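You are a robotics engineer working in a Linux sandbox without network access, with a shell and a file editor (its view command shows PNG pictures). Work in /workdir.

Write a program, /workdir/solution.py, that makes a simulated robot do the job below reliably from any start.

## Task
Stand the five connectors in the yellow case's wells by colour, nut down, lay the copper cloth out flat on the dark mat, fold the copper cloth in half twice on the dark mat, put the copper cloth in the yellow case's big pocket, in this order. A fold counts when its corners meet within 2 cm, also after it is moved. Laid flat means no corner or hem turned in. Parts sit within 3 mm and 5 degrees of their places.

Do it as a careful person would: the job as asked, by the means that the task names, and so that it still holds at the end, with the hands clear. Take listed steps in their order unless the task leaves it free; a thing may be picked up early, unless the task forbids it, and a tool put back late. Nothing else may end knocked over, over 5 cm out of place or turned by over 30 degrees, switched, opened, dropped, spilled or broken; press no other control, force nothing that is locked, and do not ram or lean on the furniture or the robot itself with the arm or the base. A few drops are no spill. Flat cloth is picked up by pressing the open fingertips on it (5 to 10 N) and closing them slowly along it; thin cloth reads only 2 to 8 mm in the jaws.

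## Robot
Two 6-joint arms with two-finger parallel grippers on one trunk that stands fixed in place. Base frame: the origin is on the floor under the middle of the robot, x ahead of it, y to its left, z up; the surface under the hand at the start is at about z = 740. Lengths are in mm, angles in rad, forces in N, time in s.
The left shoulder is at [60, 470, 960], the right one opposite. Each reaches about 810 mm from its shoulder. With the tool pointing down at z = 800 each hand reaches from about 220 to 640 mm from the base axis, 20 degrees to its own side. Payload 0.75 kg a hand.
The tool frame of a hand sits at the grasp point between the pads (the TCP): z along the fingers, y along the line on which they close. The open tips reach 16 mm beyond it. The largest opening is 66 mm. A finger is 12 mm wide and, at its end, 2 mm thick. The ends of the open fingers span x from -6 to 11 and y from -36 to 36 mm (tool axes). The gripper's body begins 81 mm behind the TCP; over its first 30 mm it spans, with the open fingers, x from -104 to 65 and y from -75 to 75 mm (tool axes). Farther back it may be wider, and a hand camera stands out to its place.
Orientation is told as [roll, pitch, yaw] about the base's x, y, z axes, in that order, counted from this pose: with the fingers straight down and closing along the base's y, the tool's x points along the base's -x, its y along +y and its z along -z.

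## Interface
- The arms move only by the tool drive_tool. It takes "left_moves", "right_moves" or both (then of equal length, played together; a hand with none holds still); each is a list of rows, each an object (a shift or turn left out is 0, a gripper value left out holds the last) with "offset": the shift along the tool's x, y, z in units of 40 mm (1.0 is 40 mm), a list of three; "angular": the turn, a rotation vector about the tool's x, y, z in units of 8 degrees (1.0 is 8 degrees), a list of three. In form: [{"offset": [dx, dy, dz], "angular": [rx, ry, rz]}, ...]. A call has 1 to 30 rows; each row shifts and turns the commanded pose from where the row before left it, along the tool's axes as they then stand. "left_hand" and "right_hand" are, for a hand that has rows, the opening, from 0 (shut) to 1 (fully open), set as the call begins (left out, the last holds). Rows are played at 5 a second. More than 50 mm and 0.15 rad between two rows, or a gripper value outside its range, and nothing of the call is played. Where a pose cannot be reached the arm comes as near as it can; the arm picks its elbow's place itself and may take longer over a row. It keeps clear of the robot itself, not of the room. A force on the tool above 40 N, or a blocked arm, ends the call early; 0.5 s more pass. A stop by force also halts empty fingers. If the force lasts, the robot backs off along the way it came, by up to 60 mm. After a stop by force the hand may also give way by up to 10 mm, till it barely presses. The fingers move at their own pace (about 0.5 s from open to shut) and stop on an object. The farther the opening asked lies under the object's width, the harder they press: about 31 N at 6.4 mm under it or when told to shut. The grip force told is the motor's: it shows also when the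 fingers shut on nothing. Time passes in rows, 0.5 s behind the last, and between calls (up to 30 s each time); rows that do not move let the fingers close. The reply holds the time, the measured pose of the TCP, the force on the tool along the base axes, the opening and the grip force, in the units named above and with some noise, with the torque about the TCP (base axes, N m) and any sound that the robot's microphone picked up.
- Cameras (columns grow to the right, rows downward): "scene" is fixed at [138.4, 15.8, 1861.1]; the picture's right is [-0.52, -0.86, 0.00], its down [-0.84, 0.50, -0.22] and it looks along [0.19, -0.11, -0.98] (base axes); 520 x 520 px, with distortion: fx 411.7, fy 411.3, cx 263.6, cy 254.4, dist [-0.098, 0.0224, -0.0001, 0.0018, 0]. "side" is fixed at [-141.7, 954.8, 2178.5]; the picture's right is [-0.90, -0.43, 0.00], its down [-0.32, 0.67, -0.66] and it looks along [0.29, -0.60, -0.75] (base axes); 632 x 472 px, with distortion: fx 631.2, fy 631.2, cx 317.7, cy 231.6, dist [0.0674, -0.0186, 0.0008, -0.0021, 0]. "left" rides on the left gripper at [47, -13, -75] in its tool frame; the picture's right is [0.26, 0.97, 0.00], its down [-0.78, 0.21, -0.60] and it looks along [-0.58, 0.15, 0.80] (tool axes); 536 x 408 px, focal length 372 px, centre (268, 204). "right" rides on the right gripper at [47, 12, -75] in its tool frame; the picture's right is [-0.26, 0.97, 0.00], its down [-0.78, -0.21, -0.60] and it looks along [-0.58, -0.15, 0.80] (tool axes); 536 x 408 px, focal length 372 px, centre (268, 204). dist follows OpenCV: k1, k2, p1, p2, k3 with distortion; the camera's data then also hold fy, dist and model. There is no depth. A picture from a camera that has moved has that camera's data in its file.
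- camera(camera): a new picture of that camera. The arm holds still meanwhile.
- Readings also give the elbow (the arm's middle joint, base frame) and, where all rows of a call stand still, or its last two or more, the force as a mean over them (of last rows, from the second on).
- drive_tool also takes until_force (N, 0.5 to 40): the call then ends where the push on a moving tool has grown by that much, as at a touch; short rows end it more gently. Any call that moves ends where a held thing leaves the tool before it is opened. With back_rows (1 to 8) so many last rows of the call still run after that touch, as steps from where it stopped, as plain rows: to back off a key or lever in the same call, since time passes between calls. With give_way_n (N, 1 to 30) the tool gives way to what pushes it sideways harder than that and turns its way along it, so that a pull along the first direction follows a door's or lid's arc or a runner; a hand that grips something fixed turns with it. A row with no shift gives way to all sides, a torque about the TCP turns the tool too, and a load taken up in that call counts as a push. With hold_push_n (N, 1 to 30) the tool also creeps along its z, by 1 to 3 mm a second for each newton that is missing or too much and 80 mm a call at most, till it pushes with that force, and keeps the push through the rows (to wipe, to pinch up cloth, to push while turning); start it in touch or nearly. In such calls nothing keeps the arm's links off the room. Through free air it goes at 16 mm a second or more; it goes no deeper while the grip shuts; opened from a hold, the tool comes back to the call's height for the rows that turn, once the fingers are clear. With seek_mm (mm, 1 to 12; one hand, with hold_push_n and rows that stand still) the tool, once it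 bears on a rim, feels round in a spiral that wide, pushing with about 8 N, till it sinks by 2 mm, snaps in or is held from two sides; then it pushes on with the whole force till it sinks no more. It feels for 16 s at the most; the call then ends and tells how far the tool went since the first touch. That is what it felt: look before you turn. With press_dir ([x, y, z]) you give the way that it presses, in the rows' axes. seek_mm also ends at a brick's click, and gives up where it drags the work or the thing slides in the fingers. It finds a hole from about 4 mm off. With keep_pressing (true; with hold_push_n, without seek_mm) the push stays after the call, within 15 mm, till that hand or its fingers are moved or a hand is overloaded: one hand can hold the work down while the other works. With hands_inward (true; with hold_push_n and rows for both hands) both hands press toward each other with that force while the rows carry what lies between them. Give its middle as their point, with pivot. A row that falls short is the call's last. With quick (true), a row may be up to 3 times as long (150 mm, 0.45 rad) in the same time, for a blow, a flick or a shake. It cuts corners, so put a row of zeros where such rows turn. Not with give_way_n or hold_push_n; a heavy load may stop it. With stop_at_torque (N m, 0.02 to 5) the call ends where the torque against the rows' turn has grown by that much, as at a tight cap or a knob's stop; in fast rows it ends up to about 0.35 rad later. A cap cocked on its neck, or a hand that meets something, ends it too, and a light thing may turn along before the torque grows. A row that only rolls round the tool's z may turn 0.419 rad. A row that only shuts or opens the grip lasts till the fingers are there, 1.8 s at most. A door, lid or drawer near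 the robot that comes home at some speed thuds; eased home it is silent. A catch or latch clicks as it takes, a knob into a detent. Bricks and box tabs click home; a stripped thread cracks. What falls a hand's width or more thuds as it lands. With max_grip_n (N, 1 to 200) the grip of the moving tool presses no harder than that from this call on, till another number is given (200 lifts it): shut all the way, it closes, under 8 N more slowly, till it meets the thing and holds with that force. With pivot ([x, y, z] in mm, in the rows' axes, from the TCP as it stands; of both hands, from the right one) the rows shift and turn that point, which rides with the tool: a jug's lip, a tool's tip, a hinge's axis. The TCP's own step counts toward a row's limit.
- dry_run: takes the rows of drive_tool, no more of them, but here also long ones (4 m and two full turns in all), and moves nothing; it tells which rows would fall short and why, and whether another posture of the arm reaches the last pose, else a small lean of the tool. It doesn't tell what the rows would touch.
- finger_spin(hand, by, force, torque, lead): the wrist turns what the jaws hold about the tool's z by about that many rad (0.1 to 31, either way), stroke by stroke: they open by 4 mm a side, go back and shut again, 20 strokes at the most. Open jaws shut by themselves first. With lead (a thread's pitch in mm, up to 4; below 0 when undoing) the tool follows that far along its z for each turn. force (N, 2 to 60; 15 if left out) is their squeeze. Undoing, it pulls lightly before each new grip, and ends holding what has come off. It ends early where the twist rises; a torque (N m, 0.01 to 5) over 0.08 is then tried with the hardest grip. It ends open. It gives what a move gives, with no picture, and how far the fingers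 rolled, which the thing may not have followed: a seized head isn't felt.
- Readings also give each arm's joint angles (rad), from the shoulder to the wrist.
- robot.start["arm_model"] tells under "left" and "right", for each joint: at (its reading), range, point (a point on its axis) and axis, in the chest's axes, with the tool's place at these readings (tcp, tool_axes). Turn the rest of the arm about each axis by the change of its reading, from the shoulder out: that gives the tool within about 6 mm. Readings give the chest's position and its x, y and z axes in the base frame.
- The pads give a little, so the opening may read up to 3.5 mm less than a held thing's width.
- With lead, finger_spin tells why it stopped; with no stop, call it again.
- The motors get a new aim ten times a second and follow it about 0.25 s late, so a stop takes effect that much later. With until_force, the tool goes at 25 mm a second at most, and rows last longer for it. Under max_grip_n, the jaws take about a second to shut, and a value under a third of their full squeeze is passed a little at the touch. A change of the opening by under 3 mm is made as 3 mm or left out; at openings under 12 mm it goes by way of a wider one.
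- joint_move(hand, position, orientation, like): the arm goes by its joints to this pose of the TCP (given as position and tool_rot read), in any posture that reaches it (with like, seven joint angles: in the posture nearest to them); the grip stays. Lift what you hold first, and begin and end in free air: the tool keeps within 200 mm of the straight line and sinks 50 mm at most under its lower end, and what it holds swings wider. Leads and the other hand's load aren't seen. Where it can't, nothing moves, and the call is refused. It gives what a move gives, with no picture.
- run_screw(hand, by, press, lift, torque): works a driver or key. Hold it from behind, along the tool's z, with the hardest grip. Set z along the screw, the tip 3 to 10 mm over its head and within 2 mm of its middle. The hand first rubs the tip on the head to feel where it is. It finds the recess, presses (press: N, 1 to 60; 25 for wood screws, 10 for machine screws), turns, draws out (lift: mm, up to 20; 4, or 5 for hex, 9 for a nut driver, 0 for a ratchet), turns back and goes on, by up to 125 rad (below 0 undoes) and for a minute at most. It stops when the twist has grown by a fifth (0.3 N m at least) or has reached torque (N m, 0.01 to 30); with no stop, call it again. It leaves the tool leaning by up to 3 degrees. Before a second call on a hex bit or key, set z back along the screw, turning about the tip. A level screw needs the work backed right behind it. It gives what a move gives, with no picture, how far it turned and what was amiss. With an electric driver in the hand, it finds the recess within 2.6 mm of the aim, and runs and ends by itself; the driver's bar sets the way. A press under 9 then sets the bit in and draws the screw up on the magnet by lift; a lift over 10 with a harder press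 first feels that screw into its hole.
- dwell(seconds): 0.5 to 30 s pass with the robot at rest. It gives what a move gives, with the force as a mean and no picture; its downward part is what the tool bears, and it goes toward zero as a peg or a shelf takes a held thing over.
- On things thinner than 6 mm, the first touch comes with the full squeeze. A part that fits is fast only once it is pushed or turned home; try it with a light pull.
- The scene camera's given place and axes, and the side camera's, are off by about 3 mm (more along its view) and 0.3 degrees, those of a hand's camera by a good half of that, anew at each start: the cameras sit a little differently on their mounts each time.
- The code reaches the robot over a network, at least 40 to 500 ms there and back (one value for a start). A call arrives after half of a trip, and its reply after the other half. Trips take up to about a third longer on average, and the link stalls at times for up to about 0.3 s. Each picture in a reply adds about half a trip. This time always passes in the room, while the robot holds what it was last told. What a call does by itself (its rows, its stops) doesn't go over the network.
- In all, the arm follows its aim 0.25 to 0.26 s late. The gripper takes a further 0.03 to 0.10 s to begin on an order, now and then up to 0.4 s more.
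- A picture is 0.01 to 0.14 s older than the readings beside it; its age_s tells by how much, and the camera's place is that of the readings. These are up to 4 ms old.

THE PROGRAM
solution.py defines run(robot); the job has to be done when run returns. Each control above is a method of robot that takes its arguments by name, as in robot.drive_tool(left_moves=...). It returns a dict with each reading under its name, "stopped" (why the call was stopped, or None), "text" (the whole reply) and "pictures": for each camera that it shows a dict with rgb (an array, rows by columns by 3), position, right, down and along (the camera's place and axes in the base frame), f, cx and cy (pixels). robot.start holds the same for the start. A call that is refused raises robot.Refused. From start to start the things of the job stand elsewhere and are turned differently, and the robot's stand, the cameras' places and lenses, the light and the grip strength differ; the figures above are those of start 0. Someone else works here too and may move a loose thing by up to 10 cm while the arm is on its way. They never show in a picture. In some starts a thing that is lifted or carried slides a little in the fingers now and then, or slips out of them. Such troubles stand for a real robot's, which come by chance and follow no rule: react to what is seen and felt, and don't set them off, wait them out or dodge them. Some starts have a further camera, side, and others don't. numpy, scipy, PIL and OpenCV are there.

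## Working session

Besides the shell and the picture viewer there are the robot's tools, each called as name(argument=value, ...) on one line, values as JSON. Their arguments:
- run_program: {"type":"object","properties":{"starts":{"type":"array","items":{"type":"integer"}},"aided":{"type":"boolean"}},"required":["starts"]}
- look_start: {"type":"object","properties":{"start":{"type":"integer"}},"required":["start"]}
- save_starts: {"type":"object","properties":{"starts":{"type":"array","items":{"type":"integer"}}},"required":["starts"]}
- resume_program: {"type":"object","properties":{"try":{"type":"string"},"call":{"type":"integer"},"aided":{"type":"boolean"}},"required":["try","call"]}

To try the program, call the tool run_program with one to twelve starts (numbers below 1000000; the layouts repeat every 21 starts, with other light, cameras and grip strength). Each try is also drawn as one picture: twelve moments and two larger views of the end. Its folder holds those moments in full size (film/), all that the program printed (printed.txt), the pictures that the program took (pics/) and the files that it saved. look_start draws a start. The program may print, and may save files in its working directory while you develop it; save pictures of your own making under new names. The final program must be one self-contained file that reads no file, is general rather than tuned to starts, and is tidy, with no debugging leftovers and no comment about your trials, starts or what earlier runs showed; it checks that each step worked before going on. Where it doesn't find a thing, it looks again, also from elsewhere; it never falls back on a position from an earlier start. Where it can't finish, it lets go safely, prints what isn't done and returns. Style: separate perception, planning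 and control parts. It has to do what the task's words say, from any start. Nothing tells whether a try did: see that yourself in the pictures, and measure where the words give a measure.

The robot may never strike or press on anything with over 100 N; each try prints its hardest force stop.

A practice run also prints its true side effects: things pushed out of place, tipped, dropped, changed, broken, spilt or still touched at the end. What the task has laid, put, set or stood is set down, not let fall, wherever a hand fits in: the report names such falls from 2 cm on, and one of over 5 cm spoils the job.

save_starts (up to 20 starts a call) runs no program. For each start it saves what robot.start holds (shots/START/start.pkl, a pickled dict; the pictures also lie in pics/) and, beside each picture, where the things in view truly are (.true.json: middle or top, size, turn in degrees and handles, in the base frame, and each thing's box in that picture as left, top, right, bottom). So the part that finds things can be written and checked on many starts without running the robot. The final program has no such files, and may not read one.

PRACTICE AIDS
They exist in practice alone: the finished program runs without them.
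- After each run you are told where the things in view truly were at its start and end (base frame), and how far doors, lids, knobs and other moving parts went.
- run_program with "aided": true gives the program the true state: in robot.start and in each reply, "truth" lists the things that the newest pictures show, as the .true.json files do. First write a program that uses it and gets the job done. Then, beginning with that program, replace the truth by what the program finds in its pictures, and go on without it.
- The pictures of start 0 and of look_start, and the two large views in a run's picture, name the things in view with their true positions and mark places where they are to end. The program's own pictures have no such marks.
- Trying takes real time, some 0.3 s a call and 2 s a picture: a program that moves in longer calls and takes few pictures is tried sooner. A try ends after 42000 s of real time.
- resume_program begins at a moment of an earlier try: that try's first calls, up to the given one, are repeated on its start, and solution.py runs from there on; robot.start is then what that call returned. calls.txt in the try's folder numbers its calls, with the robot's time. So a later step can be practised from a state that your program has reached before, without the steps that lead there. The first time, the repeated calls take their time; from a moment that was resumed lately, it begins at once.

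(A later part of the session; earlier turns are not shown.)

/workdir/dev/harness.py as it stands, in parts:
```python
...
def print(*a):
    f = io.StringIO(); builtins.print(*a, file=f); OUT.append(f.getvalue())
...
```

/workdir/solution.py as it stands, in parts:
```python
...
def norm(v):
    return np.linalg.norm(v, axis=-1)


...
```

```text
 9823 s: corners cut off by 2.3, 2.1, 5.1, 11.1 mm
 9823 s: lay_by_near_edge: the cloth covers 96% of its size
 9896 s: corners cut off by 0.4, 16.2, 3.1, 12.6 mm
 9896 s: smooth: the cloth covers 102% of its size
 9954 s: lay_again: the cloth covers 92% of its size
10031 s: corners cut off by 0.5, 17.1, 3.0, 13.5 mm
10031 s: smooth: the cloth covers 102% of its size
10090 s: not done: the cloth does not lie folded twice in the pocket

start 255: the program ran to its end; ended at 3529 s after 2025 calls; force stops 0; side effects: none; picture: runs/082_start255/film.png
truly, at the start (base frame, mm): red attenuator middle [417.0, -635.0, 768.0], turned -1.0 degrees; orange attenuator middle [291.0, -512.0, 768.0], turned -87.0 degrees; blue attenuator middle [296.0, -447.0, 768.0], turned 178.0 degrees; white finned load middle [381.0, -587.0, 769.0], turned -72.0 degrees; green stub aerial middle [304.0, -318.0, 780.0], turned 170.0 degrees; copper cloth middle [471.0, 295.0, 761.0], its own corners [[546.0, 360.0, 749.0], [461.0, 302.0, 741.0], [380.0, 218.0, 741.0], [530.0, 288.0, 752.0]], 17% lying open; dark mat top [480.0, -80.0, 742.0], turned -90.0 degrees; yellow case's big pocket top [515.0, -425.0, 744.0], turned -90.0 degrees; yellow case middle [485.0, -425.0, 757.0], turned -90.0 degrees
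truly, at the end (base frame, mm): red attenuator middle [373.0, -342.0, 778.0], turned -56.0 degrees; orange attenuator middle [373.0, -383.0, 778.0], turned -163.0 degrees; blue attenuator middle [373.0, -424.0, 778.0], turned -104.0 degrees; white finned load middle [373.0, -471.0, 779.0], turned -73.0 degrees; green stub aerial middle [373.0, -514.0, 790.0], turned -133.0 degrees; copper cloth middle [510.0, -439.0, 748.0], its own corners [[431.0, -369.0, 764.0], [435.0, -360.0, 751.0], [432.0, -362.0, 751.0], [434.0, -365.0, 749.0]], 27% lying open; dark mat top [480.0, -80.0, 742.0], turned -90.0 degrees; yellow case's big pocket top [516.0, -426.0, 744.0], turned -90.0 degrees
 its size
 1787 s: corners 25.6 mm apart, the top one off by [ 11. -22.]
 1787 s: draw_top: the cloth covers 27% of its size
 1810 s: corners 12.9 mm apart, the top one off by [  1. -13.]
 1810 s: fetch: the cloth covers 27% of its size
 1836 s: stopped in row 3 (right hand): the held thing left the tool; the commanded pose is now the measured one
 1841 s: open_out: the cloth covers 27% of its size
 1988 s: no second corner shows
 1994 s: open_out: the cloth covers 27% of its size
 2145 s: corners cut off by 1.2, 1.6, 0.8, 0.9 mm
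 2145 s: halve: the cloth covers 104% of its size
 2213 s: corners 7.5 and 4.3 mm apart
 2213 s: quarter: the cloth covers 52% of its size
 2292 s: square_up: the cloth covers 26% of its size
 2330 s: corners 20.8 mm apart, the top one off by [ 12. -16.]
 2330 s: draw_top: the cloth covers 26% of its size
 2354 s: corners 18.7 mm apart, the top one off by [  8. -17.]
 2354 s: fetch: the cloth covers 27% of its size
 2395 s: open_out: the cloth covers 39% of its size
 2517 s: lay_again: the cloth covers 101% of its size
 2582 s: corners cut off by 0.9, 0.7, 0.5, 4.5 mm
 2582 s: halve: the cloth covers 104% of its size
 2629 s: corners 6.4 and 4.5 mm apart
 2629 s: quarter: the cloth covers 52% of its size
 2709 s: fetch: the cloth covers 27% of its size
 2773 s: open_out: the cloth covers 25% of its size
 2831 s: a corner is not where it was
 2837 s: open_out: the cloth covers 57% of its size
 3013 s: corners cut off by 2.5, 4.0, 0.5, 10.6 mm
 3013 s: smooth: the cloth covers 102% of its size
 3054 s: corners cut off by 5.0, 3.5, 0.0, 11.3 mm
 3054 s: turn_over: the cloth covers 104% of its size
 3120 s: corners cut off by 11.8, 0.5, 6.0, 1.2 mm
 3120 s: smooth: the cloth covers 103% of its size
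 3182 s: corners cut off by 9.4, 0.5, 0.5, 2.1 mm
 3182 s: lay_by_near_edge: the cloth covers 103% of its size
 3251 s: corners cut off by 9.6, 0.4, 0.9, 0.7 mm
 3251 s: smooth: the cloth covers 104% of its size
 3292 s: corners cut off by 2.3, 0.0, 0.4, 0.4 mm
 3292 s: halve: the cloth covers 103% of its size
 3339 s: corners 8.0 and 2.9 mm apart
 3339 s: quarter: the cloth covers 53% of its size
 3418 s: square_up: the cloth covers 27% of its size
 3457 s: corners 12.5 mm apart, the top one off by [ 8. -5.]
 3457 s: draw_top: the cloth covers 27% of its size
 3481 s: corners 12.2 mm apart, the top one off by [ 1. -9.]
 3481 s: stow: the cloth covers 27% of its size
 3526 s: corners 9.9 mm apart, the top one off by [ 2. -9.]
 3529 s: done

start 256: the program ran to its end; ended at 4435 s after 2520 calls; force stops 0; side effects: none; picture: runs/082_start256/film.png
truly, at the start (base frame, mm): red attenuator middle [281.0, -480.0, 768.0], turned -136.0 degrees; orange attenuator middle [445.0, -532.0, 768.0], turned -56.0 degrees; blue attenuator middle [289.0, -280.0, 768.0], turned -80.0 degrees; white finned load middle [378.0, -529.0, 769.0], turned -111.0 degrees; green stub aerial middle [286.0, -369.0, 780.0], turned -108.0 degrees; copper cloth middle [451.0, 274.0, 759.0], its own corners [[503.0, 358.0, 750.0], [448.0, 287.0, 741.0], [364.0, 184.0, 741.0], [534.0, 336.0, 741.0]], 24% lying open; dark mat top [480.0, -30.0, 742.0], turned -90.0 degrees; yellow case's big pocket top [515.0, -375.0, 744.0], turned -90.0 degrees; yellow case middle [485.0, -375.0, 757.0], turned -90.0 degrees
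truly, at the end (base frame, mm): red attenuator middle [372.0, -289.0, 778.0], turned -47.0 degrees; orange attenuator middle [373.0, -330.0, 778.0], turned 37.0 degrees; blue attenuator middle [373.0, -371.0, 778.0], turned -36.0 degrees; white finned load middle [373.0, -418.0, 779.0], turned -111.0 degrees; green stub aerial middle [373.0, -461.0, 790.0], turned -45.0 degrees; copper cloth middle [509.0, -396.0, 748.0], its own corners [[429.0, -327.0, 759.0], [432.0, -325.0, 745.0], [430.0, -322.0, 746.0], [428.0, -321.0, 747.0]], 26% lying open; dark mat top [480.0, -30.0, 742.0], turned -90.0 degrees; yellow case's big pocket top [516.0, -374.0, 744.0], turned -90.0 degrees
: corners cut off by 7.4, 4.2, 1.5, 1.5 mm
 2577 s: halve: the cloth covers 103% of its size
 2624 s: corners 3.6 and 16.0 mm apart
 2624 s: fetch: the cloth covers 53% of its size
 2666 s: open_out: the cloth covers 30% of its size
 2788 s: lay_again: the cloth covers 97% of its size
 2861 s: lay_again: the cloth covers 91% of its size
 2924 s: corners cut off by 15.7, 0.0, 5.6, 3.1 mm
 2924 s: smooth: the cloth covers 102% of its size
 2986 s: corners cut off by 8.3, 0.5, 3.0, 0.4 mm
 2986 s: halve: the cloth covers 103% of its size
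 3032 s: corners 6.3 and 24.9 mm apart
 3032 s: fetch: the cloth covers 54% of its size
 3075 s: open_out: the cloth covers 40% of its size
 3196 s: lay_again: the cloth covers 79% of its size
 3250 s: lay_again: the cloth covers 84% of its size
 3305 s: lay_again: the cloth covers 92% of its size
 3357 s: lay_again: the cloth covers 101% of its size
 3420 s: corners cut off by 3.5, 0.0, 12.9, 5.1 mm
 3420 s: smooth: the cloth covers 102% of its size
 3461 s: corners cut off by 2.4, 0.0, 11.0, 2.0 mm
 3461 s: turn_over: the cloth covers 103% of its size
 3513 s: lay_again: the cloth covers 97% of its size
 3576 s: corners cut off by 5.3, 0.6, 9.7, 3.5 mm
 3576 s: smooth: the cloth covers 104% of its size
 3618 s: corners cut off by 5.3, 1.3, 7.9, 2.9 mm
 3618 s: turn_over: the cloth covers 105% of its size
 3681 s: corners cut off by 1.1, 0.2, 2.9, 10.6 mm
 3681 s: smooth: the cloth covers 105% of its size
 3721 s: corners cut off by 1.4, 0.9, 2.5, 1.7 mm
 3721 s: halve: the cloth covers 105% of its size
 3766 s: corners 13.0 and 6.7 mm apart
 3766 s: quarter: the cloth covers 53% of its size
 3843 s: fetch: the cloth covers 28% of its size
 3885 s: open_out: the cloth covers 36% of its size
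 4027 s: lay_again: the cloth covers 92% of its size
 4077 s: lay_again: the cloth covers 100% of its size
 4140 s: corners cut off by 11.0, 3.6, 8.7, 2.3 mm
 4140 s: smooth: the cloth covers 103% of its size
 4202 s: corners cut off by 6.7, 2.7, 0.9, 2.0 mm
 4202 s: halve: the cloth covers 100% of its size
 4247 s: corners 9.3 and 12.5 mm apart
 4247 s: quarter: the cloth covers 53% of its size
 4325 s: square_up: the cloth covers 26% of its size
 4363 s: corners 16.0 mm apart, the top one off by [14. -4.]
 4363 s: draw_top: the cloth covers 27% of its size
 4386 s: corners 12.4 mm apart, the top one off by [11. -6.]
 4386 s: stow: the cloth covers 27% of its size
 4431 s: corners 8.6 mm apart, the top one off by [ 2. -8.]
 4435 s: done

start 257: the program ran to its end; ended at 2778 s after 1481 calls; force stops 0; side effects: none; picture: runs/082_start257/film.png
truly, at the start (base frame, mm): red attenuator middle [241.0, -361.0, 768.0], turned -16.0 degrees; orange attenuator middle [259.0, -409.0, 768.0], turned -100.0 degrees; blue attenuator middle [241.0, -274.0, 768.0], turned -85.0 degrees; white finned load middle [241.0, -494.0, 769.0], turned 85.0 degrees; green stub aerial middle [238.0, -315.0, 780.0], turned -85.0 degrees; copper cloth middle [439.0, 307.0, 761.0], its own corners [[519.0, 359.0, 741.0], [435.0, 322.0, 741.0], [352.0, 230.0, 741.0], [489.0, 298.0, 741.0]], 19% lying open; dark mat top [430.0, -30.0, 742.0], turned -90.0 degrees; yellow case's big pocket top [465.0, -375.0, 744.0], turned -90.0 degrees; yellow case middle [435.0, -375.0, 757.0], turned -90.0 degrees; leaflet middle [751.0, -135.0, 873.0], turned -89.0 degrees
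truly, at the end (base frame, mm): red attenuator middle [320.0, -290.0, 778.0], turned 114.0 degrees; orange attenuator middle [320.0, -331.0, 778.0], turned -27.0 degrees; blue attenuator middle [320.0, -372.0, 778.0], turned -77.0 degrees; white finned load middle [319.0, -419.0, 779.0], turned 82.0 degrees; green stub aerial middle [321.0, -462.0, 790.0], turned -175.0 degrees; copper cloth middle [460.0, -394.0, 748.0], its own corners [[385.0, -321.0, 762.0], [389.0, -319.0, 750.0], [386.0, -315.0, 749.0], [385.0, -318.0, 745.0]], 26% lying open; dark mat top [430.0, -30.0, 742.0], turned -90.0 degrees; yellow case's big pocket top [464.0, -375.0, 744.0], turned -90.0 degrees
se is now the measured one
  575 s: fetch: the cloth covers 45% of its size
  620 s: open_out: the cloth covers 21% of its size
  812 s: corners cut off by 11.0, 0.7, 3.3, 1.6 mm
  812 s: smooth: the cloth covers 102% of its size
  856 s: corners cut off by 10.3, 0.8, 3.5, 1.1 mm
  856 s: turn_over: the cloth covers 103% of its size
  927 s: corners cut off by 1.9, 6.6, 6.7, 10.2 mm
  927 s: smooth: the cloth covers 103% of its size
 1011 s: corners cut off by 1.6, 0.5, 1.3, 1.5 mm
 1011 s: halve: the cloth covers 101% of its size
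 1063 s: corners 14.2 and 20.4 mm apart
 1063 s: fetch: the cloth covers 52% of its size
 1131 s: open_out: the cloth covers 41% of its size
 1301 s: corners cut off by 4.2, 0.5, 5.2, 1.8 mm
 1301 s: smooth: the cloth covers 102% of its size
 1347 s: corners cut off by 4.3, 0.7, 0.6, 1.2 mm
 1347 s: halve: the cloth covers 103% of its size
 1420 s: corners 7.6 and 11.7 mm apart
 1420 s: quarter: the cloth covers 52% of its size
 1504 s: square_up: the cloth covers 27% of its size
 1546 s: corners 10.9 mm apart, the top one off by [ 7. -7.]
 1546 s: stow: the cloth covers 27% of its size
 1596 s: corners 14.0 mm apart, the top one off by [-3. -9.]
 1596 s: fetch: the cloth covers 24% of its size
 1647 s: open_out: the cloth covers 18% of its size
 1823 s: open_out: the cloth covers 50% of its size
 1981 s: fetch: the cloth covers 51% of its size
 2026 s: open_out: the cloth covers 56% of its size
 2198 s: corners cut off by 4.6, 0.5, 6.8, 4.0 mm
 2198 s: smooth: the cloth covers 102% of its size
 2244 s: corners cut off by 4.4, 0.0, 8.5, 3.6 mm
 2244 s: turn_over: the cloth covers 102% of its size
 2314 s: corners cut off by 1.4, 9.3, 0.5, 18.5 mm
 2314 s: smooth: the cloth covers 103% of its size
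 2383 s: corners cut off by 0.4, 10.9, 0.5, 11.2 mm
 2383 s: turn_over: the cloth covers 101% of its size
 2453 s: corners cut off by 10.4, 0.8, 5.7, 1.3 mm
 2453 s: smooth: the cloth covers 102% of its size
 2522 s: corners cut off by 2.3, 0.0, 2.8, 1.3 mm
 2522 s: halve: the cloth covers 101% of its size
 2573 s: corners 4.5 and 4.2 mm apart
 2573 s: quarter: the cloth covers 52% of its size
 2656 s: square_up: the cloth covers 25% of its size
 2698 s: corners 19.7 mm apart, the top one off by [ 15. -13.]
 2698 s: draw_top: the cloth covers 26% of its size
 2723 s: corners 6.1 mm apart, the top one off by [ 2. -3.]
 2723 s: stow: the cloth covers 26% of its size
 2775 s: corners 9.0 mm apart, the top one off by [ 0. -8.]
 2778 s: done

start 258: the program ran to its end; ended at 3693 s after 2119 calls; force stops 0; side effects: none; picture: runs/082_start258/film.png
truly, at the start (base frame, mm): red attenuator middle [363.0, -630.0, 768.0], turned 31.0 degrees; orange attenuator middle [332.0, -526.0, 768.0], turned -166.0 degrees; blue attenuator middle [253.0, -270.0, 768.0], turned -111.0 degrees; white finned load middle [235.0, -417.0, 769.0], turned 37.0 degrees; green stub aerial middle [257.0, -331.0, 780.0], turned -91.0 degrees; copper cloth middle [365.0, 285.0, 761.0], its own corners [[471.0, 327.0, 760.0], [373.0, 290.0, 741.0], [246.0, 245.0, 741.0], [435.0, 310.0, 766.0]], 21% lying open; dark mat top [430.0, -30.0, 742.0], turned -90.0 degrees; yellow case's big pocket top [465.0, -375.0, 744.0], turned -90.0 degrees; yellow case middle [435.0, -375.0, 757.0], turned -90.0 degrees
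truly, at the end (base frame, mm): red attenuator middle [323.0, -289.0, 778.0], turned 143.0 degrees; orange attenuator middle [323.0, -331.0, 778.0], turned -179.0 degrees; blue attenuator middle [323.0, -372.0, 778.0], turned -47.0 degrees; white finned load middle [323.0, -419.0, 779.0], turned 34.0 degrees; green stub aerial middle [322.0, -461.0, 790.0], turned -16.0 degrees; copper cloth middle [460.0, -389.0, 748.0], its own corners [[383.0, -318.0, 753.0], [398.0, -329.0, 747.0], [383.0, -312.0, 745.0], [382.0, -311.0, 747.0]], 26% lying open; dark mat top [430.0, -30.0, 742.0], turned -90.0 degrees; yellow case's big pocket top [467.0, -375.0, 744.0], turned -90.0 degrees
ners 33.1 mm apart, the top one off by [  9. -31.]
 1770 s: draw_top: the cloth covers 27% of its size
 1793 s: corners 31.5 mm apart, the top one off by [  1. -26.]
 1793 s: fetch: the cloth covers 27% of its size
 1832 s: open_out: the cloth covers 44% of its size
 1968 s: corners cut off by 3.6, 1.7, 8.3, 2.3 mm
 1968 s: smooth: the cloth covers 101% of its size
 2009 s: corners cut off by 3.4, 1.1, 1.1, 2.1 mm
 2009 s: halve: the cloth covers 102% of its size
 2074 s: corners 11.6 and 9.2 mm apart
 2074 s: quarter: the cloth covers 52% of its size
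 2149 s: square_up: the cloth covers 27% of its size
 2187 s: corners 22.8 mm apart, the top one off by [ 18. -13.]
 2187 s: draw_top: the cloth covers 27% of its size
 2210 s: corners 17.9 mm apart, the top one off by [ 14. -11.]
 2210 s: fetch: the cloth covers 27% of its size
 2250 s: open_out: the cloth covers 31% of its size
 2411 s: lay_again: the cloth covers 81% of its size
 2473 s: corners cut off by 2.1, 7.5, 0.4, 2.3 mm
 2473 s: smooth: the cloth covers 103% of its size
 2514 s: corners cut off by 1.9, 6.3, 0.5, 3.6 mm
 2514 s: halve: the cloth covers 104% of its size
 2560 s: corners 3.5 and 18.0 mm apart
 2560 s: fetch: the cloth covers 53% of its size
 2621 s: open_out: the cloth covers 29% of its size
 2756 s: corners cut off by 11.3, 1.7, 7.1, 0.7 mm
 2756 s: smooth: the cloth covers 103% of its size
 2817 s: corners cut off by 5.8, 2.2, 0.5, 1.3 mm
 2817 s: halve: the cloth covers 103% of its size
 2863 s: corners 10.3 and 27.4 mm apart
 2863 s: fetch: the cloth covers 53% of its size
 2907 s: open_out: the cloth covers 32% of its size
 3030 s: lay_again: the cloth covers 78% of its size
 3093 s: corners cut off by 0.9, 0.0, 11.5, 13.1 mm
 3093 s: smooth: the cloth covers 101% of its size
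 3148 s: corners cut off by 1.1, 0.0, 6.0, 1.8 mm
 3148 s: halve: the cloth covers 104% of its size
 3192 s: corners 3.1 and 6.7 mm apart
 3192 s: quarter: the cloth covers 53% of its size
 3270 s: fetch: the cloth covers 27% of its size
 3313 s: open_out: the cloth covers 38% of its size
 3486 s: corners cut off by 8.7, 3.5, 0.9, 3.5 mm
 3486 s: halve: the cloth covers 103% of its size
 3531 s: corners 4.3 and 7.9 mm apart
 3531 s: quarter: the cloth covers 53% of its size
 3607 s: square_up: the cloth covers 27% of its size
 3645 s: corners 11.3 mm apart, the top one off by [  5. -10.]
 3645 s: stow: the cloth covers 27% of its size
 3690 s: corners 9.5 mm apart, the top one off by [ 2. -9.]
 3693 s: done

start 259: the program ran to its end; ended at 8452 s after 4064 calls; force stops 0; side effects: none; picture: runs/082_start259/film.png
truly, at the start (base frame, mm): red attenuator middle [284.0, -481.0, 768.0], turned 99.0 degrees; orange attenuator middle [291.0, -554.0, 768.0], turned 72.0 degrees; blue attenuator middle [291.0, -317.0, 768.0], turned 33.0 degrees; white finned load middle [342.0, -613.0, 769.0], turned 69.0 degrees; green stub aerial middle [286.0, -374.0, 780.0], turned -111.0 degrees; copper cloth middle [446.0, 298.0, 762.0], its own corners [[521.0, 363.0, 744.0], [442.0, 302.0, 741.0], [377.0, 201.0, 741.0], [519.0, 336.0, 742.0]], 19% lying open; dark mat top [480.0, -80.0, 742.0], turned -90.0 degrees; yellow case's big pocket top [515.0, -425.0, 744.0], turned -90.0 degrees; yellow case middle [485.0, -425.0, 757.0], turned -90.0 degrees
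truly, at the end (base frame, mm): red attenuator middle [374.0, -337.0, 778.0], turned -174.0 degrees; orange attenuator middle [374.0, -378.0, 778.0], turned 11.0 degrees; blue attenuator middle [374.0, -419.0, 778.0], turned 64.0 degrees; white finned load middle [373.0, -466.0, 779.0], turned 73.0 degrees; green stub aerial middle [373.0, -509.0, 790.0], turned -45.0 degrees; copper cloth middle [509.0, -444.0, 748.0], its own corners [[428.0, -370.0, 745.0], [428.0, -376.0, 745.0], [433.0, -370.0, 761.0], [447.0, -382.0, 749.0]], 26% lying open; dark mat top [480.0, -80.0, 742.0], turned -90.0 degrees; yellow case's big pocket top [517.0, -424.0, 744.0], turned -90.0 degrees
.7 mm
 6434 s: halve: the cloth covers 103% of its size
 6488 s: corners 6.3 and 7.2 mm apart
 6488 s: quarter: the cloth covers 52% of its size
 6579 s: square_up: the cloth covers 26% of its size
 6624 s: corners 31.5 mm apart, the top one off by [ 25. -15.]
 6624 s: draw_top: the cloth covers 26% of its size
 6653 s: corners 28.3 mm apart, the top one off by [ 22. -18.]
 6653 s: fetch: the cloth covers 28% of its size
 6704 s: open_out: the cloth covers 27% of its size
 6936 s: lay_again: the cloth covers 82% of its size
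 6999 s: lay_again: the cloth covers 78% of its size
 7061 s: lay_again: the cloth covers 98% of its size
 7137 s: corners cut off by 1.3, 4.5, 0.5, 19.5 mm
 7137 s: smooth: the cloth covers 101% of its size
 7170 s: lay_again: the cloth covers 102% of its size
 7246 s: corners cut off by 20.9, 0.5, 1.6, 3.4 mm
 7246 s: smooth: the cloth covers 102% of its size
 7297 s: corners cut off by 9.6, 0.0, 1.1, 2.7 mm
 7297 s: turn_over: the cloth covers 103% of its size
 7374 s: corners cut off by 1.1, 5.0, 4.0, 13.3 mm
 7374 s: smooth: the cloth covers 103% of its size
 7449 s: corners cut off by 1.0, 18.4, 8.0, 4.8 mm
 7449 s: turn_over: the cloth covers 99% of its size
 7525 s: corners cut off by 20.2, 1.9, 1.3, 5.7 mm
 7525 s: smooth: the cloth covers 101% of its size
 7560 s: lay_again: the cloth covers 102% of its size
 7636 s: corners cut off by 0.4, 1.4, 5.1, 12.5 mm
 7636 s: smooth: the cloth covers 102% of its size
 7702 s: corners cut off by 0.5, 2.4, 4.2, 11.3 mm
 7702 s: turn_over: the cloth covers 101% of its size
 7778 s: corners cut off by 19.8, 1.2, 4.9, 7.4 mm
 7778 s: smooth: the cloth covers 102% of its size
 7828 s: corners cut off by 1.9, 1.5, 2.8, 8.5 mm
 7828 s: halve: the cloth covers 102% of its size
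 7882 s: corners 26.2 and 5.9 mm apart
 7882 s: fetch: the cloth covers 52% of its size
 7932 s: open_out: the cloth covers 31% of its size
 8104 s: lay_again: the cloth covers 94% of its size
 8178 s: corners cut off by 2.2, 2.8, 2.1, 2.0 mm
 8178 s: halve: the cloth covers 101% of its size
 8230 s: corners 3.7 and 7.2 mm apart
 8230 s: quarter: the cloth covers 52% of its size
 8321 s: square_up: the cloth covers 26% of its size
 8367 s: corners 17.1 mm apart, the top one off by [16. -4.]
 8367 s: draw_top: the cloth covers 26% of its size
 8396 s: corners 10.4 mm apart, the top one off by [10. -2.]
 8396 s: stow: the cloth covers 26% of its size
 8448 s: corners 6.6 mm apart, the top one off by [ 5. -3.]
 8452 s: done

start 260: the program ran to its end; ended at 10191 s after 5564 calls; force stops 1, the hardest at 40 N; side effects: none; picture: runs/082_start260/film.png
truly, at the start (base frame, mm): red attenuator middle [316.0, -553.0, 768.0], turned 145.0 degrees; orange attenuator middle [228.0, -382.0, 768.0], turned -102.0 degrees; blue attenuator middle [251.0, -270.0, 768.0], turned -72.0 degrees; white finned load middle [248.0, -507.0, 769.0], turned -63.0 degrees; green stub aerial middle [252.0, -315.0, 780.0], turned -121.0 degrees; copper cloth middle [384.0, 288.0, 761.0], its own corners [[430.0, 375.0, 753.0], [382.0, 299.0, 741.0], [318.0, 186.0, 741.0], [440.0, 307.0, 748.0]], 20% lying open; dark mat top [430.0, -30.0, 742.0], turned -90.0 degrees; yellow case's big pocket top [465.0, -375.0, 744.0], turned -90.0 degrees; yellow case middle [435.0, -375.0, 757.0], turned -90.0 degrees
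truly, at the end (base frame, mm): red attenuator middle [340.0, -292.0, 778.0], turned -99.0 degrees; orange attenuator middle [344.0, -333.0, 778.0], turned -17.0 degrees; blue attenuator middle [349.0, -373.0, 778.0], turned -71.0 degrees; white finned load middle [355.0, -421.0, 779.0], turned -58.0 degrees; green stub aerial middle [360.0, -462.0, 790.0], turned -71.0 degrees; copper cloth middle [492.0, -381.0, 748.0], its own corners [[412.0, -313.0, 754.0], [400.0, -323.0, 749.0], [398.0, -323.0, 745.0], [428.0, -318.0, 767.0]], 27% lying open; dark mat top [430.0, -30.0, 742.0], turned -90.0 degrees; yellow case's big pocket top [492.0, -360.0, 744.0], turned -83.0 degrees
 its size
 8421 s: corners cut off by 2.0, 1.1, 10.4, 0.0 mm
 8421 s: turn_over: the cloth covers 102% of its size
 8488 s: corners cut off by 2.0, 5.3, 2.1, 7.5 mm
 8488 s: smooth: the cloth covers 102% of its size
 8530 s: corners cut off by 0.4, 1.5, 1.4, 8.0 mm
 8530 s: halve: the cloth covers 102% of its size
 8578 s: corners 31.0 and 5.4 mm apart
 8578 s: fetch: the cloth covers 52% of its size
 8641 s: open_out: the cloth covers 34% of its size
 8782 s: corners cut off by 10.2, 1.4, 3.1, 5.3 mm
 8782 s: smooth: the cloth covers 99% of its size
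 8825 s: corners cut off by 8.1, 1.1, 3.8, 2.8 mm
 8825 s: halve: the cloth covers 101% of its size
 8893 s: corners 22.0 and 18.0 mm apart
 8893 s: fetch: the cloth covers 53% of its size
 8939 s: open_out: the cloth covers 36% of its size
 9068 s: lay_again: the cloth covers 89% of its size
 9136 s: corners cut off by 14.5, 0.4, 11.1, 1.0 mm
 9136 s: smooth: the cloth covers 99% of its size
 9201 s: corners cut off by 10.2, 0.5, 1.9, 0.8 mm
 9201 s: turn_over: the cloth covers 101% of its size
 9268 s: corners cut off by 1.0, 4.4, 0.5, 19.2 mm
 9268 s: smooth: the cloth covers 102% of its size
 9298 s: lay_again: the cloth covers 102% of its size
 9365 s: corners cut off by 14.5, 0.0, 7.3, 0.5 mm
 9365 s: smooth: the cloth covers 102% of its size
 9431 s: corners cut off by 11.5, 0.4, 0.6, 0.7 mm
 9431 s: turn_over: the cloth covers 101% of its size
 9498 s: corners cut off by 0.4, 5.0, 0.5, 2.2 mm
 9498 s: halve: the cloth covers 103% of its size
 9546 s: corners 3.4 and 2.8 mm apart
 9546 s: quarter: the cloth covers 53% of its size
 9648 s: square_up: the cloth covers 27% of its size
 9688 s: corners 40.0 mm apart, the top one off by [ 10. -30.]
 9688 s: fetch: the cloth covers 28% of its size
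 9730 s: open_out: the cloth covers 48% of its size
 9858 s: lay_again: the cloth covers 92% of its size
 9924 s: corners cut off by 5.4, 1.0, 1.7, 17.0 mm
 9924 s: smooth: the cloth covers 100% of its size
 9968 s: corners cut off by 6.4, 0.9, 1.7, 3.4 mm
 9968 s: halve: the cloth covers 103% of its size
10016 s: corners 8.2 and 15.7 mm apart
10016 s: quarter: the cloth covers 53% of its size
10101 s: square_up: the cloth covers 27% of its size
10141 s: corners 46.6 mm apart, the top one off by [45. 10.]
10141 s: stow: the cloth covers 27% of its size
10187 s: corners 47.0 mm apart, the top one off by [45. 13.]
10191 s: not done: the corners of the first fold do not meet; the corners of the second fold do not meet

start 261: the program ran to its end; ended at 7178 s after 3846 calls; force stops 0; side effects: none; picture: runs/082_start261/film.png
truly, at the start (base frame, mm): red attenuator middle [290.0, -597.0, 768.0], turned -3.0 degrees; orange attenuator middle [230.0, -367.0, 768.0], turned 110.0 degrees; blue attenuator middle [242.0, -275.0, 768.0], turned -104.0 degrees; white finned load middle [339.0, -549.0, 769.0], turned -81.0 degrees; green stub aerial middle [232.0, -324.0, 780.0], turned -106.0 degrees; copper cloth middle [467.0, 310.0, 759.0], its own corners [[514.0, 401.0, 744.0], [465.0, 325.0, 741.0], [407.0, 204.0, 741.0], [538.0, 373.0, 741.0]], 23% lying open; dark mat top [430.0, -30.0, 742.0], turned -90.0 degrees; yellow case's big pocket top [465.0, -375.0, 744.0], turned -90.0 degrees; yellow case middle [435.0, -375.0, 757.0], turned -90.0 degrees
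truly, at the end (base frame, mm): red attenuator middle [317.0, -295.0, 778.0], turned -147.0 degrees; orange attenuator middle [318.0, -336.0, 778.0], turned -114.0 degrees; blue attenuator middle [318.0, -377.0, 778.0], turned -71.0 degrees; white finned load middle [320.0, -424.0, 779.0], turned -79.0 degrees; green stub aerial middle [320.0, -467.0, 790.0], turned 164.0 degrees; copper cloth middle [457.0, -404.0, 749.0], its own corners [[384.0, -331.0, 745.0], [384.0, -328.0, 750.0], [376.0, -328.0, 753.0], [383.0, -332.0, 763.0]], 26% lying open; dark mat top [430.0, -30.0, 742.0], turned -90.0 degrees; yellow case's big pocket top [462.0, -378.0, 744.0], turned -89.0 degrees
s 102% of its size
 5393 s: corners cut off by 13.5, 0.5, 5.5, 2.0 mm
 5393 s: turn_over: the cloth covers 97% of its size
 5462 s: corners cut off by 0.5, 6.8, 1.2, 8.9 mm
 5462 s: smooth: the cloth covers 102% of its size
 5506 s: corners cut off by 0.5, 9.4, 1.4, 8.7 mm
 5506 s: turn_over: the cloth covers 102% of its size
 5576 s: corners cut off by 9.9, 0.5, 11.1, 5.9 mm
 5576 s: smooth: the cloth covers 102% of its size
 5643 s: corners cut off by 1.6, 0.0, 10.6, 6.0 mm
 5643 s: turn_over: the cloth covers 101% of its size
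 5712 s: corners cut off by 3.1, 6.8, 3.9, 7.9 mm
 5712 s: smooth: the cloth covers 102% of its size
 5757 s: corners cut off by 3.1, 7.5, 4.2, 7.7 mm
 5757 s: turn_over: the cloth covers 102% of its size
 5826 s: corners cut off by 10.7, 0.0, 6.7, -0.0 mm
 5826 s: smooth: the cloth covers 102% of its size
 5893 s: corners cut off by 1.2, 0.0, 6.4, 0.6 mm
 5893 s: halve: the cloth covers 102% of its size
 5962 s: corners 23.5 and 3.7 mm apart
 5962 s: fetch: the cloth covers 53% of its size
 6007 s: open_out: the cloth covers 29% of its size
 6257 s: corners cut off by 0.1, 0.4, 2.7, 2.0 mm
 6257 s: halve: the cloth covers 103% of its size
 6306 s: corners 3.5 and 2.2 mm apart
 6306 s: quarter: the cloth covers 53% of its size
 6392 s: square_up: the cloth covers 26% of its size
 6433 s: corners 18.9 mm apart, the top one off by [  2. -17.]
 6433 s: draw_top: the cloth covers 26% of its size
 6456 s: corners 17.9 mm apart, the top one off by [ -1. -15.]
 6456 s: fetch: the cloth covers 27% of its size
 6500 s: open_out: the cloth covers 39% of its size
 6696 s: lay_again: the cloth covers 93% of its size
 6765 s: corners cut off by 9.0, 0.0, 0.5, 1.6 mm
 6765 s: smooth: the cloth covers 101% of its size
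 6810 s: corners cut off by 11.2, 0.0, 0.7, 1.8 mm
 6810 s: turn_over: the cloth covers 102% of its size
 6879 s: corners cut off by 2.2, 4.4, 1.1, 14.6 mm
 6879 s: smooth: the cloth covers 103% of its size
 6924 s: corners cut off by 1.9, 4.3, 1.6, 3.6 mm
 6924 s: halve: the cloth covers 102% of its size
 6974 s: corners 6.1 and 4.5 mm apart
 6974 s: quarter: the cloth covers 53% of its size
 7059 s: square_up: the cloth covers 26% of its size
 7101 s: corners 24.6 mm apart, the top one off by [24.  1.]
 7101 s: draw_top: the cloth covers 27% of its size
 7127 s: corners 6.9 mm apart, the top one off by [5. 0.]
 7127 s: stow: the cloth covers 27% of its size
 7175 s: corners 9.7 mm apart, the top one off by [ 8. -5.]
 7178 s: done

start 262: the program ran to its end; ended at 7508 s after 4174 calls; force stops 0; side effects: none; picture: runs/082_start262/film.png
truly, at the start (base frame, mm): red attenuator middle [260.0, -394.0, 768.0], turned -94.0 degrees; orange attenuator middle [312.0, -530.0, 768.0], turned 177.0 degrees; blue attenuator middle [238.0, -268.0, 768.0], turned -89.0 degrees; white finned load middle [295.0, -595.0, 769.0], turned 68.0 degrees; green stub aerial middle [258.0, -349.0, 780.0], turned -85.0 degrees; copper cloth middle [457.0, 287.0, 759.0], its own corners [[515.0, 366.0, 754.0], [463.0, 298.0, 741.0], [391.0, 174.0, 743.0], [511.0, 325.0, 747.0]], 21% lying open; dark mat top [430.0, -30.0, 742.0], turned -90.0 degrees; yellow case's big pocket top [465.0, -375.0, 744.0], turned -90.0 degrees; yellow case middle [435.0, -375.0, 757.0], turned -90.0 degrees
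truly, at the end (base frame, mm): red attenuator middle [324.0, -290.0, 778.0], turned -95.0 degrees; orange attenuator middle [323.0, -331.0, 778.0], turned -85.0 degrees; blue attenuator middle [323.0, -372.0, 778.0], turned -2.0 degrees; white finned load middle [323.0, -419.0, 779.0], turned 70.0 degrees; green stub aerial middle [323.0, -462.0, 790.0], turned -12.0 degrees; copper cloth middle [460.0, -388.0, 748.0], its own corners [[383.0, -309.0, 751.0], [387.0, -313.0, 745.0], [380.0, -318.0, 759.0], [386.0, -311.0, 752.0]], 27% lying open; dark mat top [430.0, -30.0, 742.0], turned -90.0 degrees; yellow case's big pocket top [466.0, -375.0, 744.0], turned -90.0 degrees
.7, 1.6 mm
 5877 s: smooth: the cloth covers 103% of its size
 5942 s: corners cut off by 1.7, 0.5, 10.0, 0.8 mm
 5942 s: turn_over: the cloth covers 105% of its size
 5995 s: lay_again: the cloth covers 100% of its size
 6060 s: corners cut off by 17.2, 0.5, 8.7, 0.5 mm
 6060 s: smooth: the cloth covers 104% of its size
 6123 s: corners cut off by 1.4, 0.0, 10.1, 0.5 mm
 6123 s: turn_over: the cloth covers 103% of its size
 6188 s: corners cut off by 1.0, 1.0, 0.4, 9.7 mm
 6188 s: smooth: the cloth covers 102% of its size
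 6230 s: corners cut off by 0.6, 0.0, 0.0, 4.3 mm
 6230 s: halve: the cloth covers 104% of its size
 6278 s: corners 7.4 and 3.4 mm apart
 6278 s: quarter: the cloth covers 53% of its size
 6361 s: square_up: the cloth covers 28% of its size
 6400 s: corners 31.1 mm apart, the top one off by [21. -4.]
 6400 s: draw_top: the cloth covers 27% of its size
 6423 s: corners 14.7 mm apart, the top one off by [ 3. -5.]
 6423 s: fetch: the cloth covers 27% of its size
 6464 s: open_out: the cloth covers 38% of its size
 6590 s: lay_again: the cloth covers 85% of its size
 6646 s: lay_again: the cloth covers 92% of its size
 6710 s: corners cut off by 1.8, 8.1, 0.2, 17.6 mm
 6710 s: smooth: the cloth covers 103% of its size
 6763 s: lay_again: the cloth covers 99% of its size
 6827 s: corners cut off by 10.4, 1.6, 11.8, 1.4 mm
 6827 s: smooth: the cloth covers 104% of its size
 6890 s: corners cut off by 1.6, 1.2, 0.0, 1.8 mm
 6890 s: halve: the cloth covers 104% of its size
 6935 s: corners 24.3 and 5.5 mm apart
 6935 s: fetch: the cloth covers 53% of its size
 6979 s: open_out: the cloth covers 39% of its size
 7119 s: corners cut off by 2.4, 6.5, 0.2, 8.1 mm
 7119 s: smooth: the cloth covers 99% of its size
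 7161 s: corners cut off by 0.9, 11.0, 0.5, 8.7 mm
 7161 s: turn_over: the cloth covers 101% of its size
 7228 s: corners cut off by 10.6, 0.2, 1.1, 1.5 mm
 7228 s: smooth: the cloth covers 103% of its size
 7270 s: corners cut off by 1.2, 0.0, 0.1, 1.5 mm
 7270 s: halve: the cloth covers 105% of its size
 7318 s: corners 4.1 and 6.8 mm apart
 7318 s: quarter: the cloth covers 53% of its size
 7398 s: square_up: the cloth covers 26% of its size
 7437 s: corners 13.2 mm apart, the top one off by [  1. -13.]
 7437 s: draw_top: the cloth covers 27% of its size
 7459 s: corners 10.6 mm apart, the top one off by [-2. -9.]
 7459 s: stow: the cloth covers 27% of its size
 7505 s: corners 11.6 mm apart, the top one off by [ -4. -10.]
 7508 s: done

start 263: the program ran to its end; ended at 1040 s after 613 calls; force stops 0; side effects: none; picture: runs/082_start263/film.png
truly, at the start (base frame, mm): red attenuator middle [337.0, -535.0, 768.0], turned -47.0 degrees; orange attenuator middle [243.0, -434.0, 768.0], turned 10.0 degrees; blue attenuator middle [241.0, -276.0, 768.0], turned -82.0 degrees; white finned load middle [252.0, -500.0, 769.0], turned -94.0 degrees; green stub aerial middle [251.0, -335.0, 780.0], turned -102.0 degrees; copper cloth middle [482.0, 248.0, 759.0], its own corners [[527.0, 341.0, 746.0], [482.0, 265.0, 741.0], [417.0, 141.0, 743.0], [543.0, 295.0, 741.0]], 22% lying open; dark mat top [430.0, -30.0, 742.0], turned -90.0 degrees; yellow case's big pocket top [465.0, -375.0, 744.0], turned -90.0 degrees; yellow case middle [435.0, -375.0, 757.0], turned -90.0 degrees
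truly, at the end (base frame, mm): red attenuator middle [321.0, -242.0, 780.0], turned 52.0 degrees; orange attenuator middle [323.0, -283.0, 780.0], turned 91.0 degrees; blue attenuator middle [325.0, -324.0, 779.0], turned 9.0 degrees; white finned load middle [328.0, -370.0, 780.0], turned -92.0 degrees; green stub aerial middle [330.0, -413.0, 790.0], turned -45.0 degrees; copper cloth middle [466.0, -345.0, 749.0], its own corners [[396.0, -268.0, 747.0], [395.0, -266.0, 752.0], [385.0, -267.0, 753.0], [388.0, -275.0, 760.0]], 27% lying open; dark mat top [430.0, -30.0, 742.0], turned -90.0 degrees; yellow case's big pocket top [469.0, -318.0, 745.0], turned -87.0 degrees
   85 s: seat white
  129 s: seat blue
  171 s: seat orange
  208 s: seat red
  245 s: seat green
  297 s: open_out: the cloth covers 21% of its size
  438 s: corners cut off by 1.3, 0.7, 0.8, 18.8 mm
  438 s: smooth: the cloth covers 104% of its size
  481 s: corners cut off by 1.7, 0.0, 0.5, 11.7 mm
  481 s: turn_over: the cloth covers 100% of its size
  548 s: corners cut off by 14.2, 0.5, 4.2, 2.8 mm
  548 s: smooth: the cloth covers 103% of its size
  590 s: corners cut off by 11.4, -0.0, 5.2, 2.9 mm
  590 s: lay_by_near_edge: the cloth covers 103% of its size
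  656 s: corners cut off by 10.6, 0.0, 4.8, 3.4 mm
  656 s: smooth: the cloth covers 103% of its size
  697 s: corners cut off by 10.1, 0.5, 13.3, 3.3 mm
  697 s: turn_over: the cloth covers 104% of its size
  762 s: corners cut off by 0.7, 3.9, 0.5, 2.5 mm
  762 s: halve: the cloth covers 104% of its size
  810 s: corners 3.0 and 4.2 mm apart
  810 s: quarter: the cloth covers 54% of its size
  890 s: square_up: the cloth covers 27% of its size
  929 s: corners 30.1 mm apart, the top one off by [28.  7.]
  929 s: draw_top: the cloth covers 27% of its size
  954 s: corners 8.9 mm apart, the top one off by [7. 4.]
  954 s: stow: the cloth covers 27% of its size
  997 s: stow: the cloth covers 25% of its size
 1037 s: corners 10.3 mm apart, the top one off by [  1. -10.]
 1040 s: done
```

```bash
cd /workdir; ls runs | tail -12; du -sh runs/082*; ls runs/082_start252; cmp solution.py old/solution_082.py; python3 - <<'E'
import numpy as np
C={252:[[380,-320,760],[383,-317,751],[377,-317,752],[377,-318,745]],
253:[[375,-328,761],[383,-335,753],[392,-318,755],[379,-324,750]],
255:[[431,-369,764],[435,-360,751],[432,-362,751],[434,-365,749]],
256:[[429,-327,759],[432,-325,745],[430,-322,746],[428,-321,747]],
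257:[[385,-321,762],[389,-319,750],[386,-315,749],[385,-318,745]],
258:[[383,-318,753],[398,-329,747],[383,-312,745],[382,-311,747]],
259:[[428,-370,745],[428,-376,745],[433,-370,761],[447,-382,749]],
260:[[412,-313,754],[400,-323,749],[398,-323,745],[428,-318,767]],
261:[[384,-331,745],[384,-328,750],[376,-328,753],[383,-332,763]],
262:[[383,-309,751],[387,-313,745],[380,-318,759],[386,-311,752]],
263:[[396,-268,747],[395,-266,752],[385,-267,753],[388,-275,760]]}
for k,c in C.items():
    c=np.array(c,float); D=c[:,None]-c[None]
    print(k,'3d %.1f'%np.linalg.norm(D,axis=-1).max(),'2d %.1f'%np.linalg.norm(D[...,:2],axis=-1).max(),'from mean %.1f'%np.linalg.norm(c-c.mean(0),axis=1).max())
E
```

```text
082_start252
082_start253
082_start254
082_start255
082_start256
082_start257
082_start258
082_start259
082_start260
082_start261
082_start262
082_start263
202M	runs/082_start252
152M	runs/082_start253
260M	runs/082_start254
118M	runs/082_start255
155M	runs/082_start256
82M	runs/082_start257
128M	runs/082_start258
204M	runs/082_start259
342M	runs/082_start260
227M	runs/082_start261
242M	runs/082_start262
48M	runs/082_start263
calls.txt
film
film.png
pics
printed.txt
solution.py
252 3d 15.4 2d 6.1 from mean 8.3
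253 3d 20.6 2d 19.7 from mean 12.8
255 3d 16.3 2d 9.8 from mean 11.6
256 3d 14.5 2d 6.1 from mean 10.3
257 3d 17.3 2d 6.1 from mean 10.9
258 3d 24.1 2d 24.1 from mean 16.3
259 3d 22.8 2d 22.5 from mean 15.0
260 3d 37.5 2d 30.4 from mean 22.8
261 3d 18.1 2d 8.5 from mean 10.6
262 3d 16.4 2d 9.5 from mean 9.8
263 3d 16.8 2d 11.4 from mean 9.7
```

```bash
cd /workdir/dev; cat > t130.py <<'E'
import glob,re,collections,numpy as np,sys
R=sys.argv[1] if len(sys.argv)>1 else '082'
T=collections.Counter(); N=collections.Counter(); TR=collections.defaultdict(collections.Counter); other=collections.Counter()
for r in sorted(glob.glob('/workdir/runs/%s_*'%R)):
    L=[(int(m[1]),m[2]) for m in (re.match(r'\s*(\d+) s: (.*)',l) for l in open(r+'/printed.txt')) if m]
    steps=[(t,s.split(':')[0]) for t,s in L if 'the cloth covers' in s or s.startswith(('done','not done'))]
    for (t,s),(t2,s2) in zip(steps,steps[1:]): T[s]+=t2-t; N[s]+=1; TR[s][s2]+=1
    for t,s in L:
        if not('the cloth covers' in s or s.startswith(('done','not done','corners','seat'))): other[re.sub(r'\d+','#',s)]+=1
    ab=dict(open_out='O',lay_again='A',lay_by_near_edge='n',turn_over='t',smooth='b',fetch=' G',halve='1',quarter='2',square_up='Q',draw_top='d',stow='W',done='.')
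    print(r[-3:],steps[0][0],''.join(ab.get(s,'?') for _,s in steps))
for s in T: print('%-18s n %3d total %6d mean %4.0f'%(s,N[s],T[s],T[s]/N[s]),dict(TR[s].most_common()))
for k,v in other.most_common(): print(v,k)
E
python3 t130.py; head -12 ../runs/082_start263/printed.txt; ls ../runs/082_start263/pics | wc -l;  ls ../runs/082_start252/pics | wc -l; grep -c camera ../runs/082_start252/calls.txt; head -c 1500 ../runs/082_start252/calls.txt
```

```text
252 284 ObtAbtb1 GOOAAbtb1 GOAb1 GOb12Q GObtAbtbnbtbtAbAbtbnbtbtbnbtbnbtb12Qd GObtb12Qd GObtbnbtAAAbtb12QdW.
253 302 O12Qd GO1 GObtb12Qd GO1 GObtbtbtb12Q GObtbn1 GObtAbtb1 GOb1 GObtAbtb1 GObt12Qd GObtbnbtb12QW.
254 311 OObtb1 GOAAbtbtbnbtbnAbtb12Q GOAb1 GOAAb1 GOAOO GOO GOAbtbtbnbtAAbtbtbtbtb1 GOO GObtbnbtbnbtAbtbnbtAbtb12Qd GOAb1 GObtA1 GOAbtb1 GObtbtbnbAb?
255 287 OAbtAbtAbAAbtbnb1 GOb12Qd GOO12Qd GOA12 GOObtbnb12QdW.
256 272 OAbtb1 GOAbtb1 GOAAAAAb1 GOAbtAb1 GObtb1 GOAAb1 GOAAAAbtAbtb12 GOAAb12QdW.
257 313 OO GObtb1 GOb12QW GOO GObtbtb12QdW.
258 271 OAAOAOObtbnbtbtAbtb12Qd GOb12Qd GOAb1 GOb1 GOAb12 GO12QW.
259 359 OAbtb12Qd GOO GOOAbA12Qd GOO GOAAAbtbAbtAbtbAbtAbtAbtbAbtb1 GOO GObAb1 GObtA1 GOAb12Qd GOAAAbAbtbtbAbtb1 GOA12QdW.
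260 382 Obtb1 GObtbtAbtb1 GOA12Qd GObtb1 GOAOOAb1 GOAAbtbAbtAbtbtbtb1 GOb12Qd GOAbtbnbtbtbtb1 GObtAbtbtbtAbtAbtbnAbtAbtAbtAbtbnbtbtAbtAAbtbtb1 GOb1 GOAbtbAbt12Q GOAb12QW?
261 551 O12Qd GOb12Qd GOAbtb12Qd GOAb12Q GOObtbnbtbnbtbnbtbnbtbnbtbnbtbtbnbtbnbtbn1 GObtbtbtbtb1 GO12Qd GOAbtb12QdW.
262 291 OO GObtAbtOb1 GOA1 GOAbtbtbtbtAbtbtb12Qd GObtbt1 GOA12Qd GObtbnbtb1 GOObtb12Qd GObtb1 GOAbtAbtb12Qd GOAAbAb1 GObtb12QdW.
263 297 Obtbnbt12QdWW.
open_out           n 122 total  18298 mean  150 {'smooth': 45, 'lay_again': 43, 'open_out': 18, 'fetch': 9, 'halve': 7}
smooth             n 258 total  13967 mean   54 {'turn_over': 145, 'halve': 68, 'lay_by_near_edge': 31, 'lay_again': 13, 'not done': 1}
turn_over          n 145 total   9443 mean   65 {'smooth': 108, 'lay_again': 32, 'halve': 4, 'open_out': 1}
lay_again          n 114 total   7439 mean   65 {'smooth': 78, 'lay_again': 24, 'halve': 8, 'open_out': 4}
halve              n  89 total   4569 mean   51 {'fetch': 46, 'quarter': 43}
fetch              n  87 total   4337 mean   50 {'open_out': 87}
quarter            n  43 total   3570 mean   83 {'square_up': 40, 'fetch': 3}
square_up          n  40 total   1603 mean   40 {'draw_top': 31, 'fetch': 5, 'stow': 4}
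lay_by_near_edge   n  31 total   2057 mean   66 {'smooth': 27, 'halve': 2, 'lay_again': 2}
draw_top           n  31 total    761 mean   25 {'fetch': 23, 'stow': 8}
stow               n  13 total    639 mean   49 {'done': 10, 'fetch': 1, 'not done': 1, 'stow': 1}
11 no second corner shows
4 stopped in row # (right hand): the held thing left the tool; the commanded pose is now the measured one
4 stopped in row # (left hand): the held thing left the tool; the commanded pose is now the measured one
4 the cloth has left the fingers
3 stand_up red
2 the cloth is out of reach
2 the hand was stopped on its way
1 stopped in row # (right hand): the force on the tool passed its limit at # N (the readings are from after the stop); the commanded pose is now the measured one
1 a corner is not where it was
1 the wells are not where they were
1 the way is blocked
1 the red connector is not in the fingers
   85 s: seat white
  129 s: seat blue
  171 s: seat orange
  208 s: seat red
  245 s: seat green
  297 s: open_out: the cloth covers 21% of its size
  438 s: corners cut off by 1.3, 0.7, 0.8, 18.8 mm
  438 s: smooth: the cloth covers 104% of its size
  481 s: corners cut off by 1.7, 0.0, 0.5, 11.7 mm
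  481 s: turn_over: the cloth covers 100% of its size
  548 s: corners cut off by 14.2, 0.5, 4.2, 2.8 mm
  548 s: smooth: the cloth covers 103% of its size
276
1452
722
1 4.3 s drive_tool
2 4.3 s camera
3 4.9 s camera
4 5.1 s camera
5 10.8 s drive_tool
6 10.8 s camera
7 13.1 s drive_tool
8 13.2 s camera
9 14.9 s drive_tool
10 15.0 s camera
11 18.4 s drive_tool
12 18.4 s camera
13 20.1 s drive_tool
14 20.2 s camera
15 23.1 s drive_tool
16 23.2 s camera
17 30.4 s drive_tool
18 31.9 s drive_tool
19 32.0 s camera
20 35.8 s drive_tool
21 38.1 s drive_tool
22 38.2 s camera
23 40.5 s drive_tool
24 40.6 s camera
25 43.4 s drive_tool
26 43.4 s camera
27 46.7 s drive_tool
28 46.7 s camera
29 49.7 s drive_tool
30 49.8 s camera
31 52.2 s drive_tool
32 52.3 s camera
33 56.0 s drive_tool
34 56.0 s camera
35 59.6 s drive_tool
36 59.7 s camera
37 63.8 s drive_tool
38 63.8 s camera
39 68.1 s drive_tool
40 70.9 s drive_tool
41 71.0 s camera
42 79.3 s drive_tool
43 79.4 s camera
44 85.4 s drive_tool
45 85.4 s camera
46 87.3 s drive_tool
47 88.5 s drive_tool
48 88.5 s camera
49 90.0 s drive_tool
50 91.0 s drive_tool
51 91.9 s drive_tool
52 92.9 s drive_tool
53 94.5 s drive_tool
54 97.3 s drive_tool
55 99.2 s drive_tool
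56 100.1 s drive_tool
57 100.2 s camera
58 101.1 s drive_tool
59 102.0 s drive_tool
60 103.0 s drive_tool
61 104.0 s drive_tool
62 105.0 s drive_tool
63 105.0 s camera
64 106.1 s drive_tool
65 107.1 s drive_tool
66 108.0 s drive_tool
67 109.0 s drive_tool
68 110.0 s drive_tool
69 110.2 s camera
70 111.4 s drive_tool
71 112.3 s drive_tool
72 113.1 s drive_tool
73 114.0 s drive_tool
74 115.6 s drive_tool
75 117.2 s drive_tool
76 118.7 s drive_tool
```

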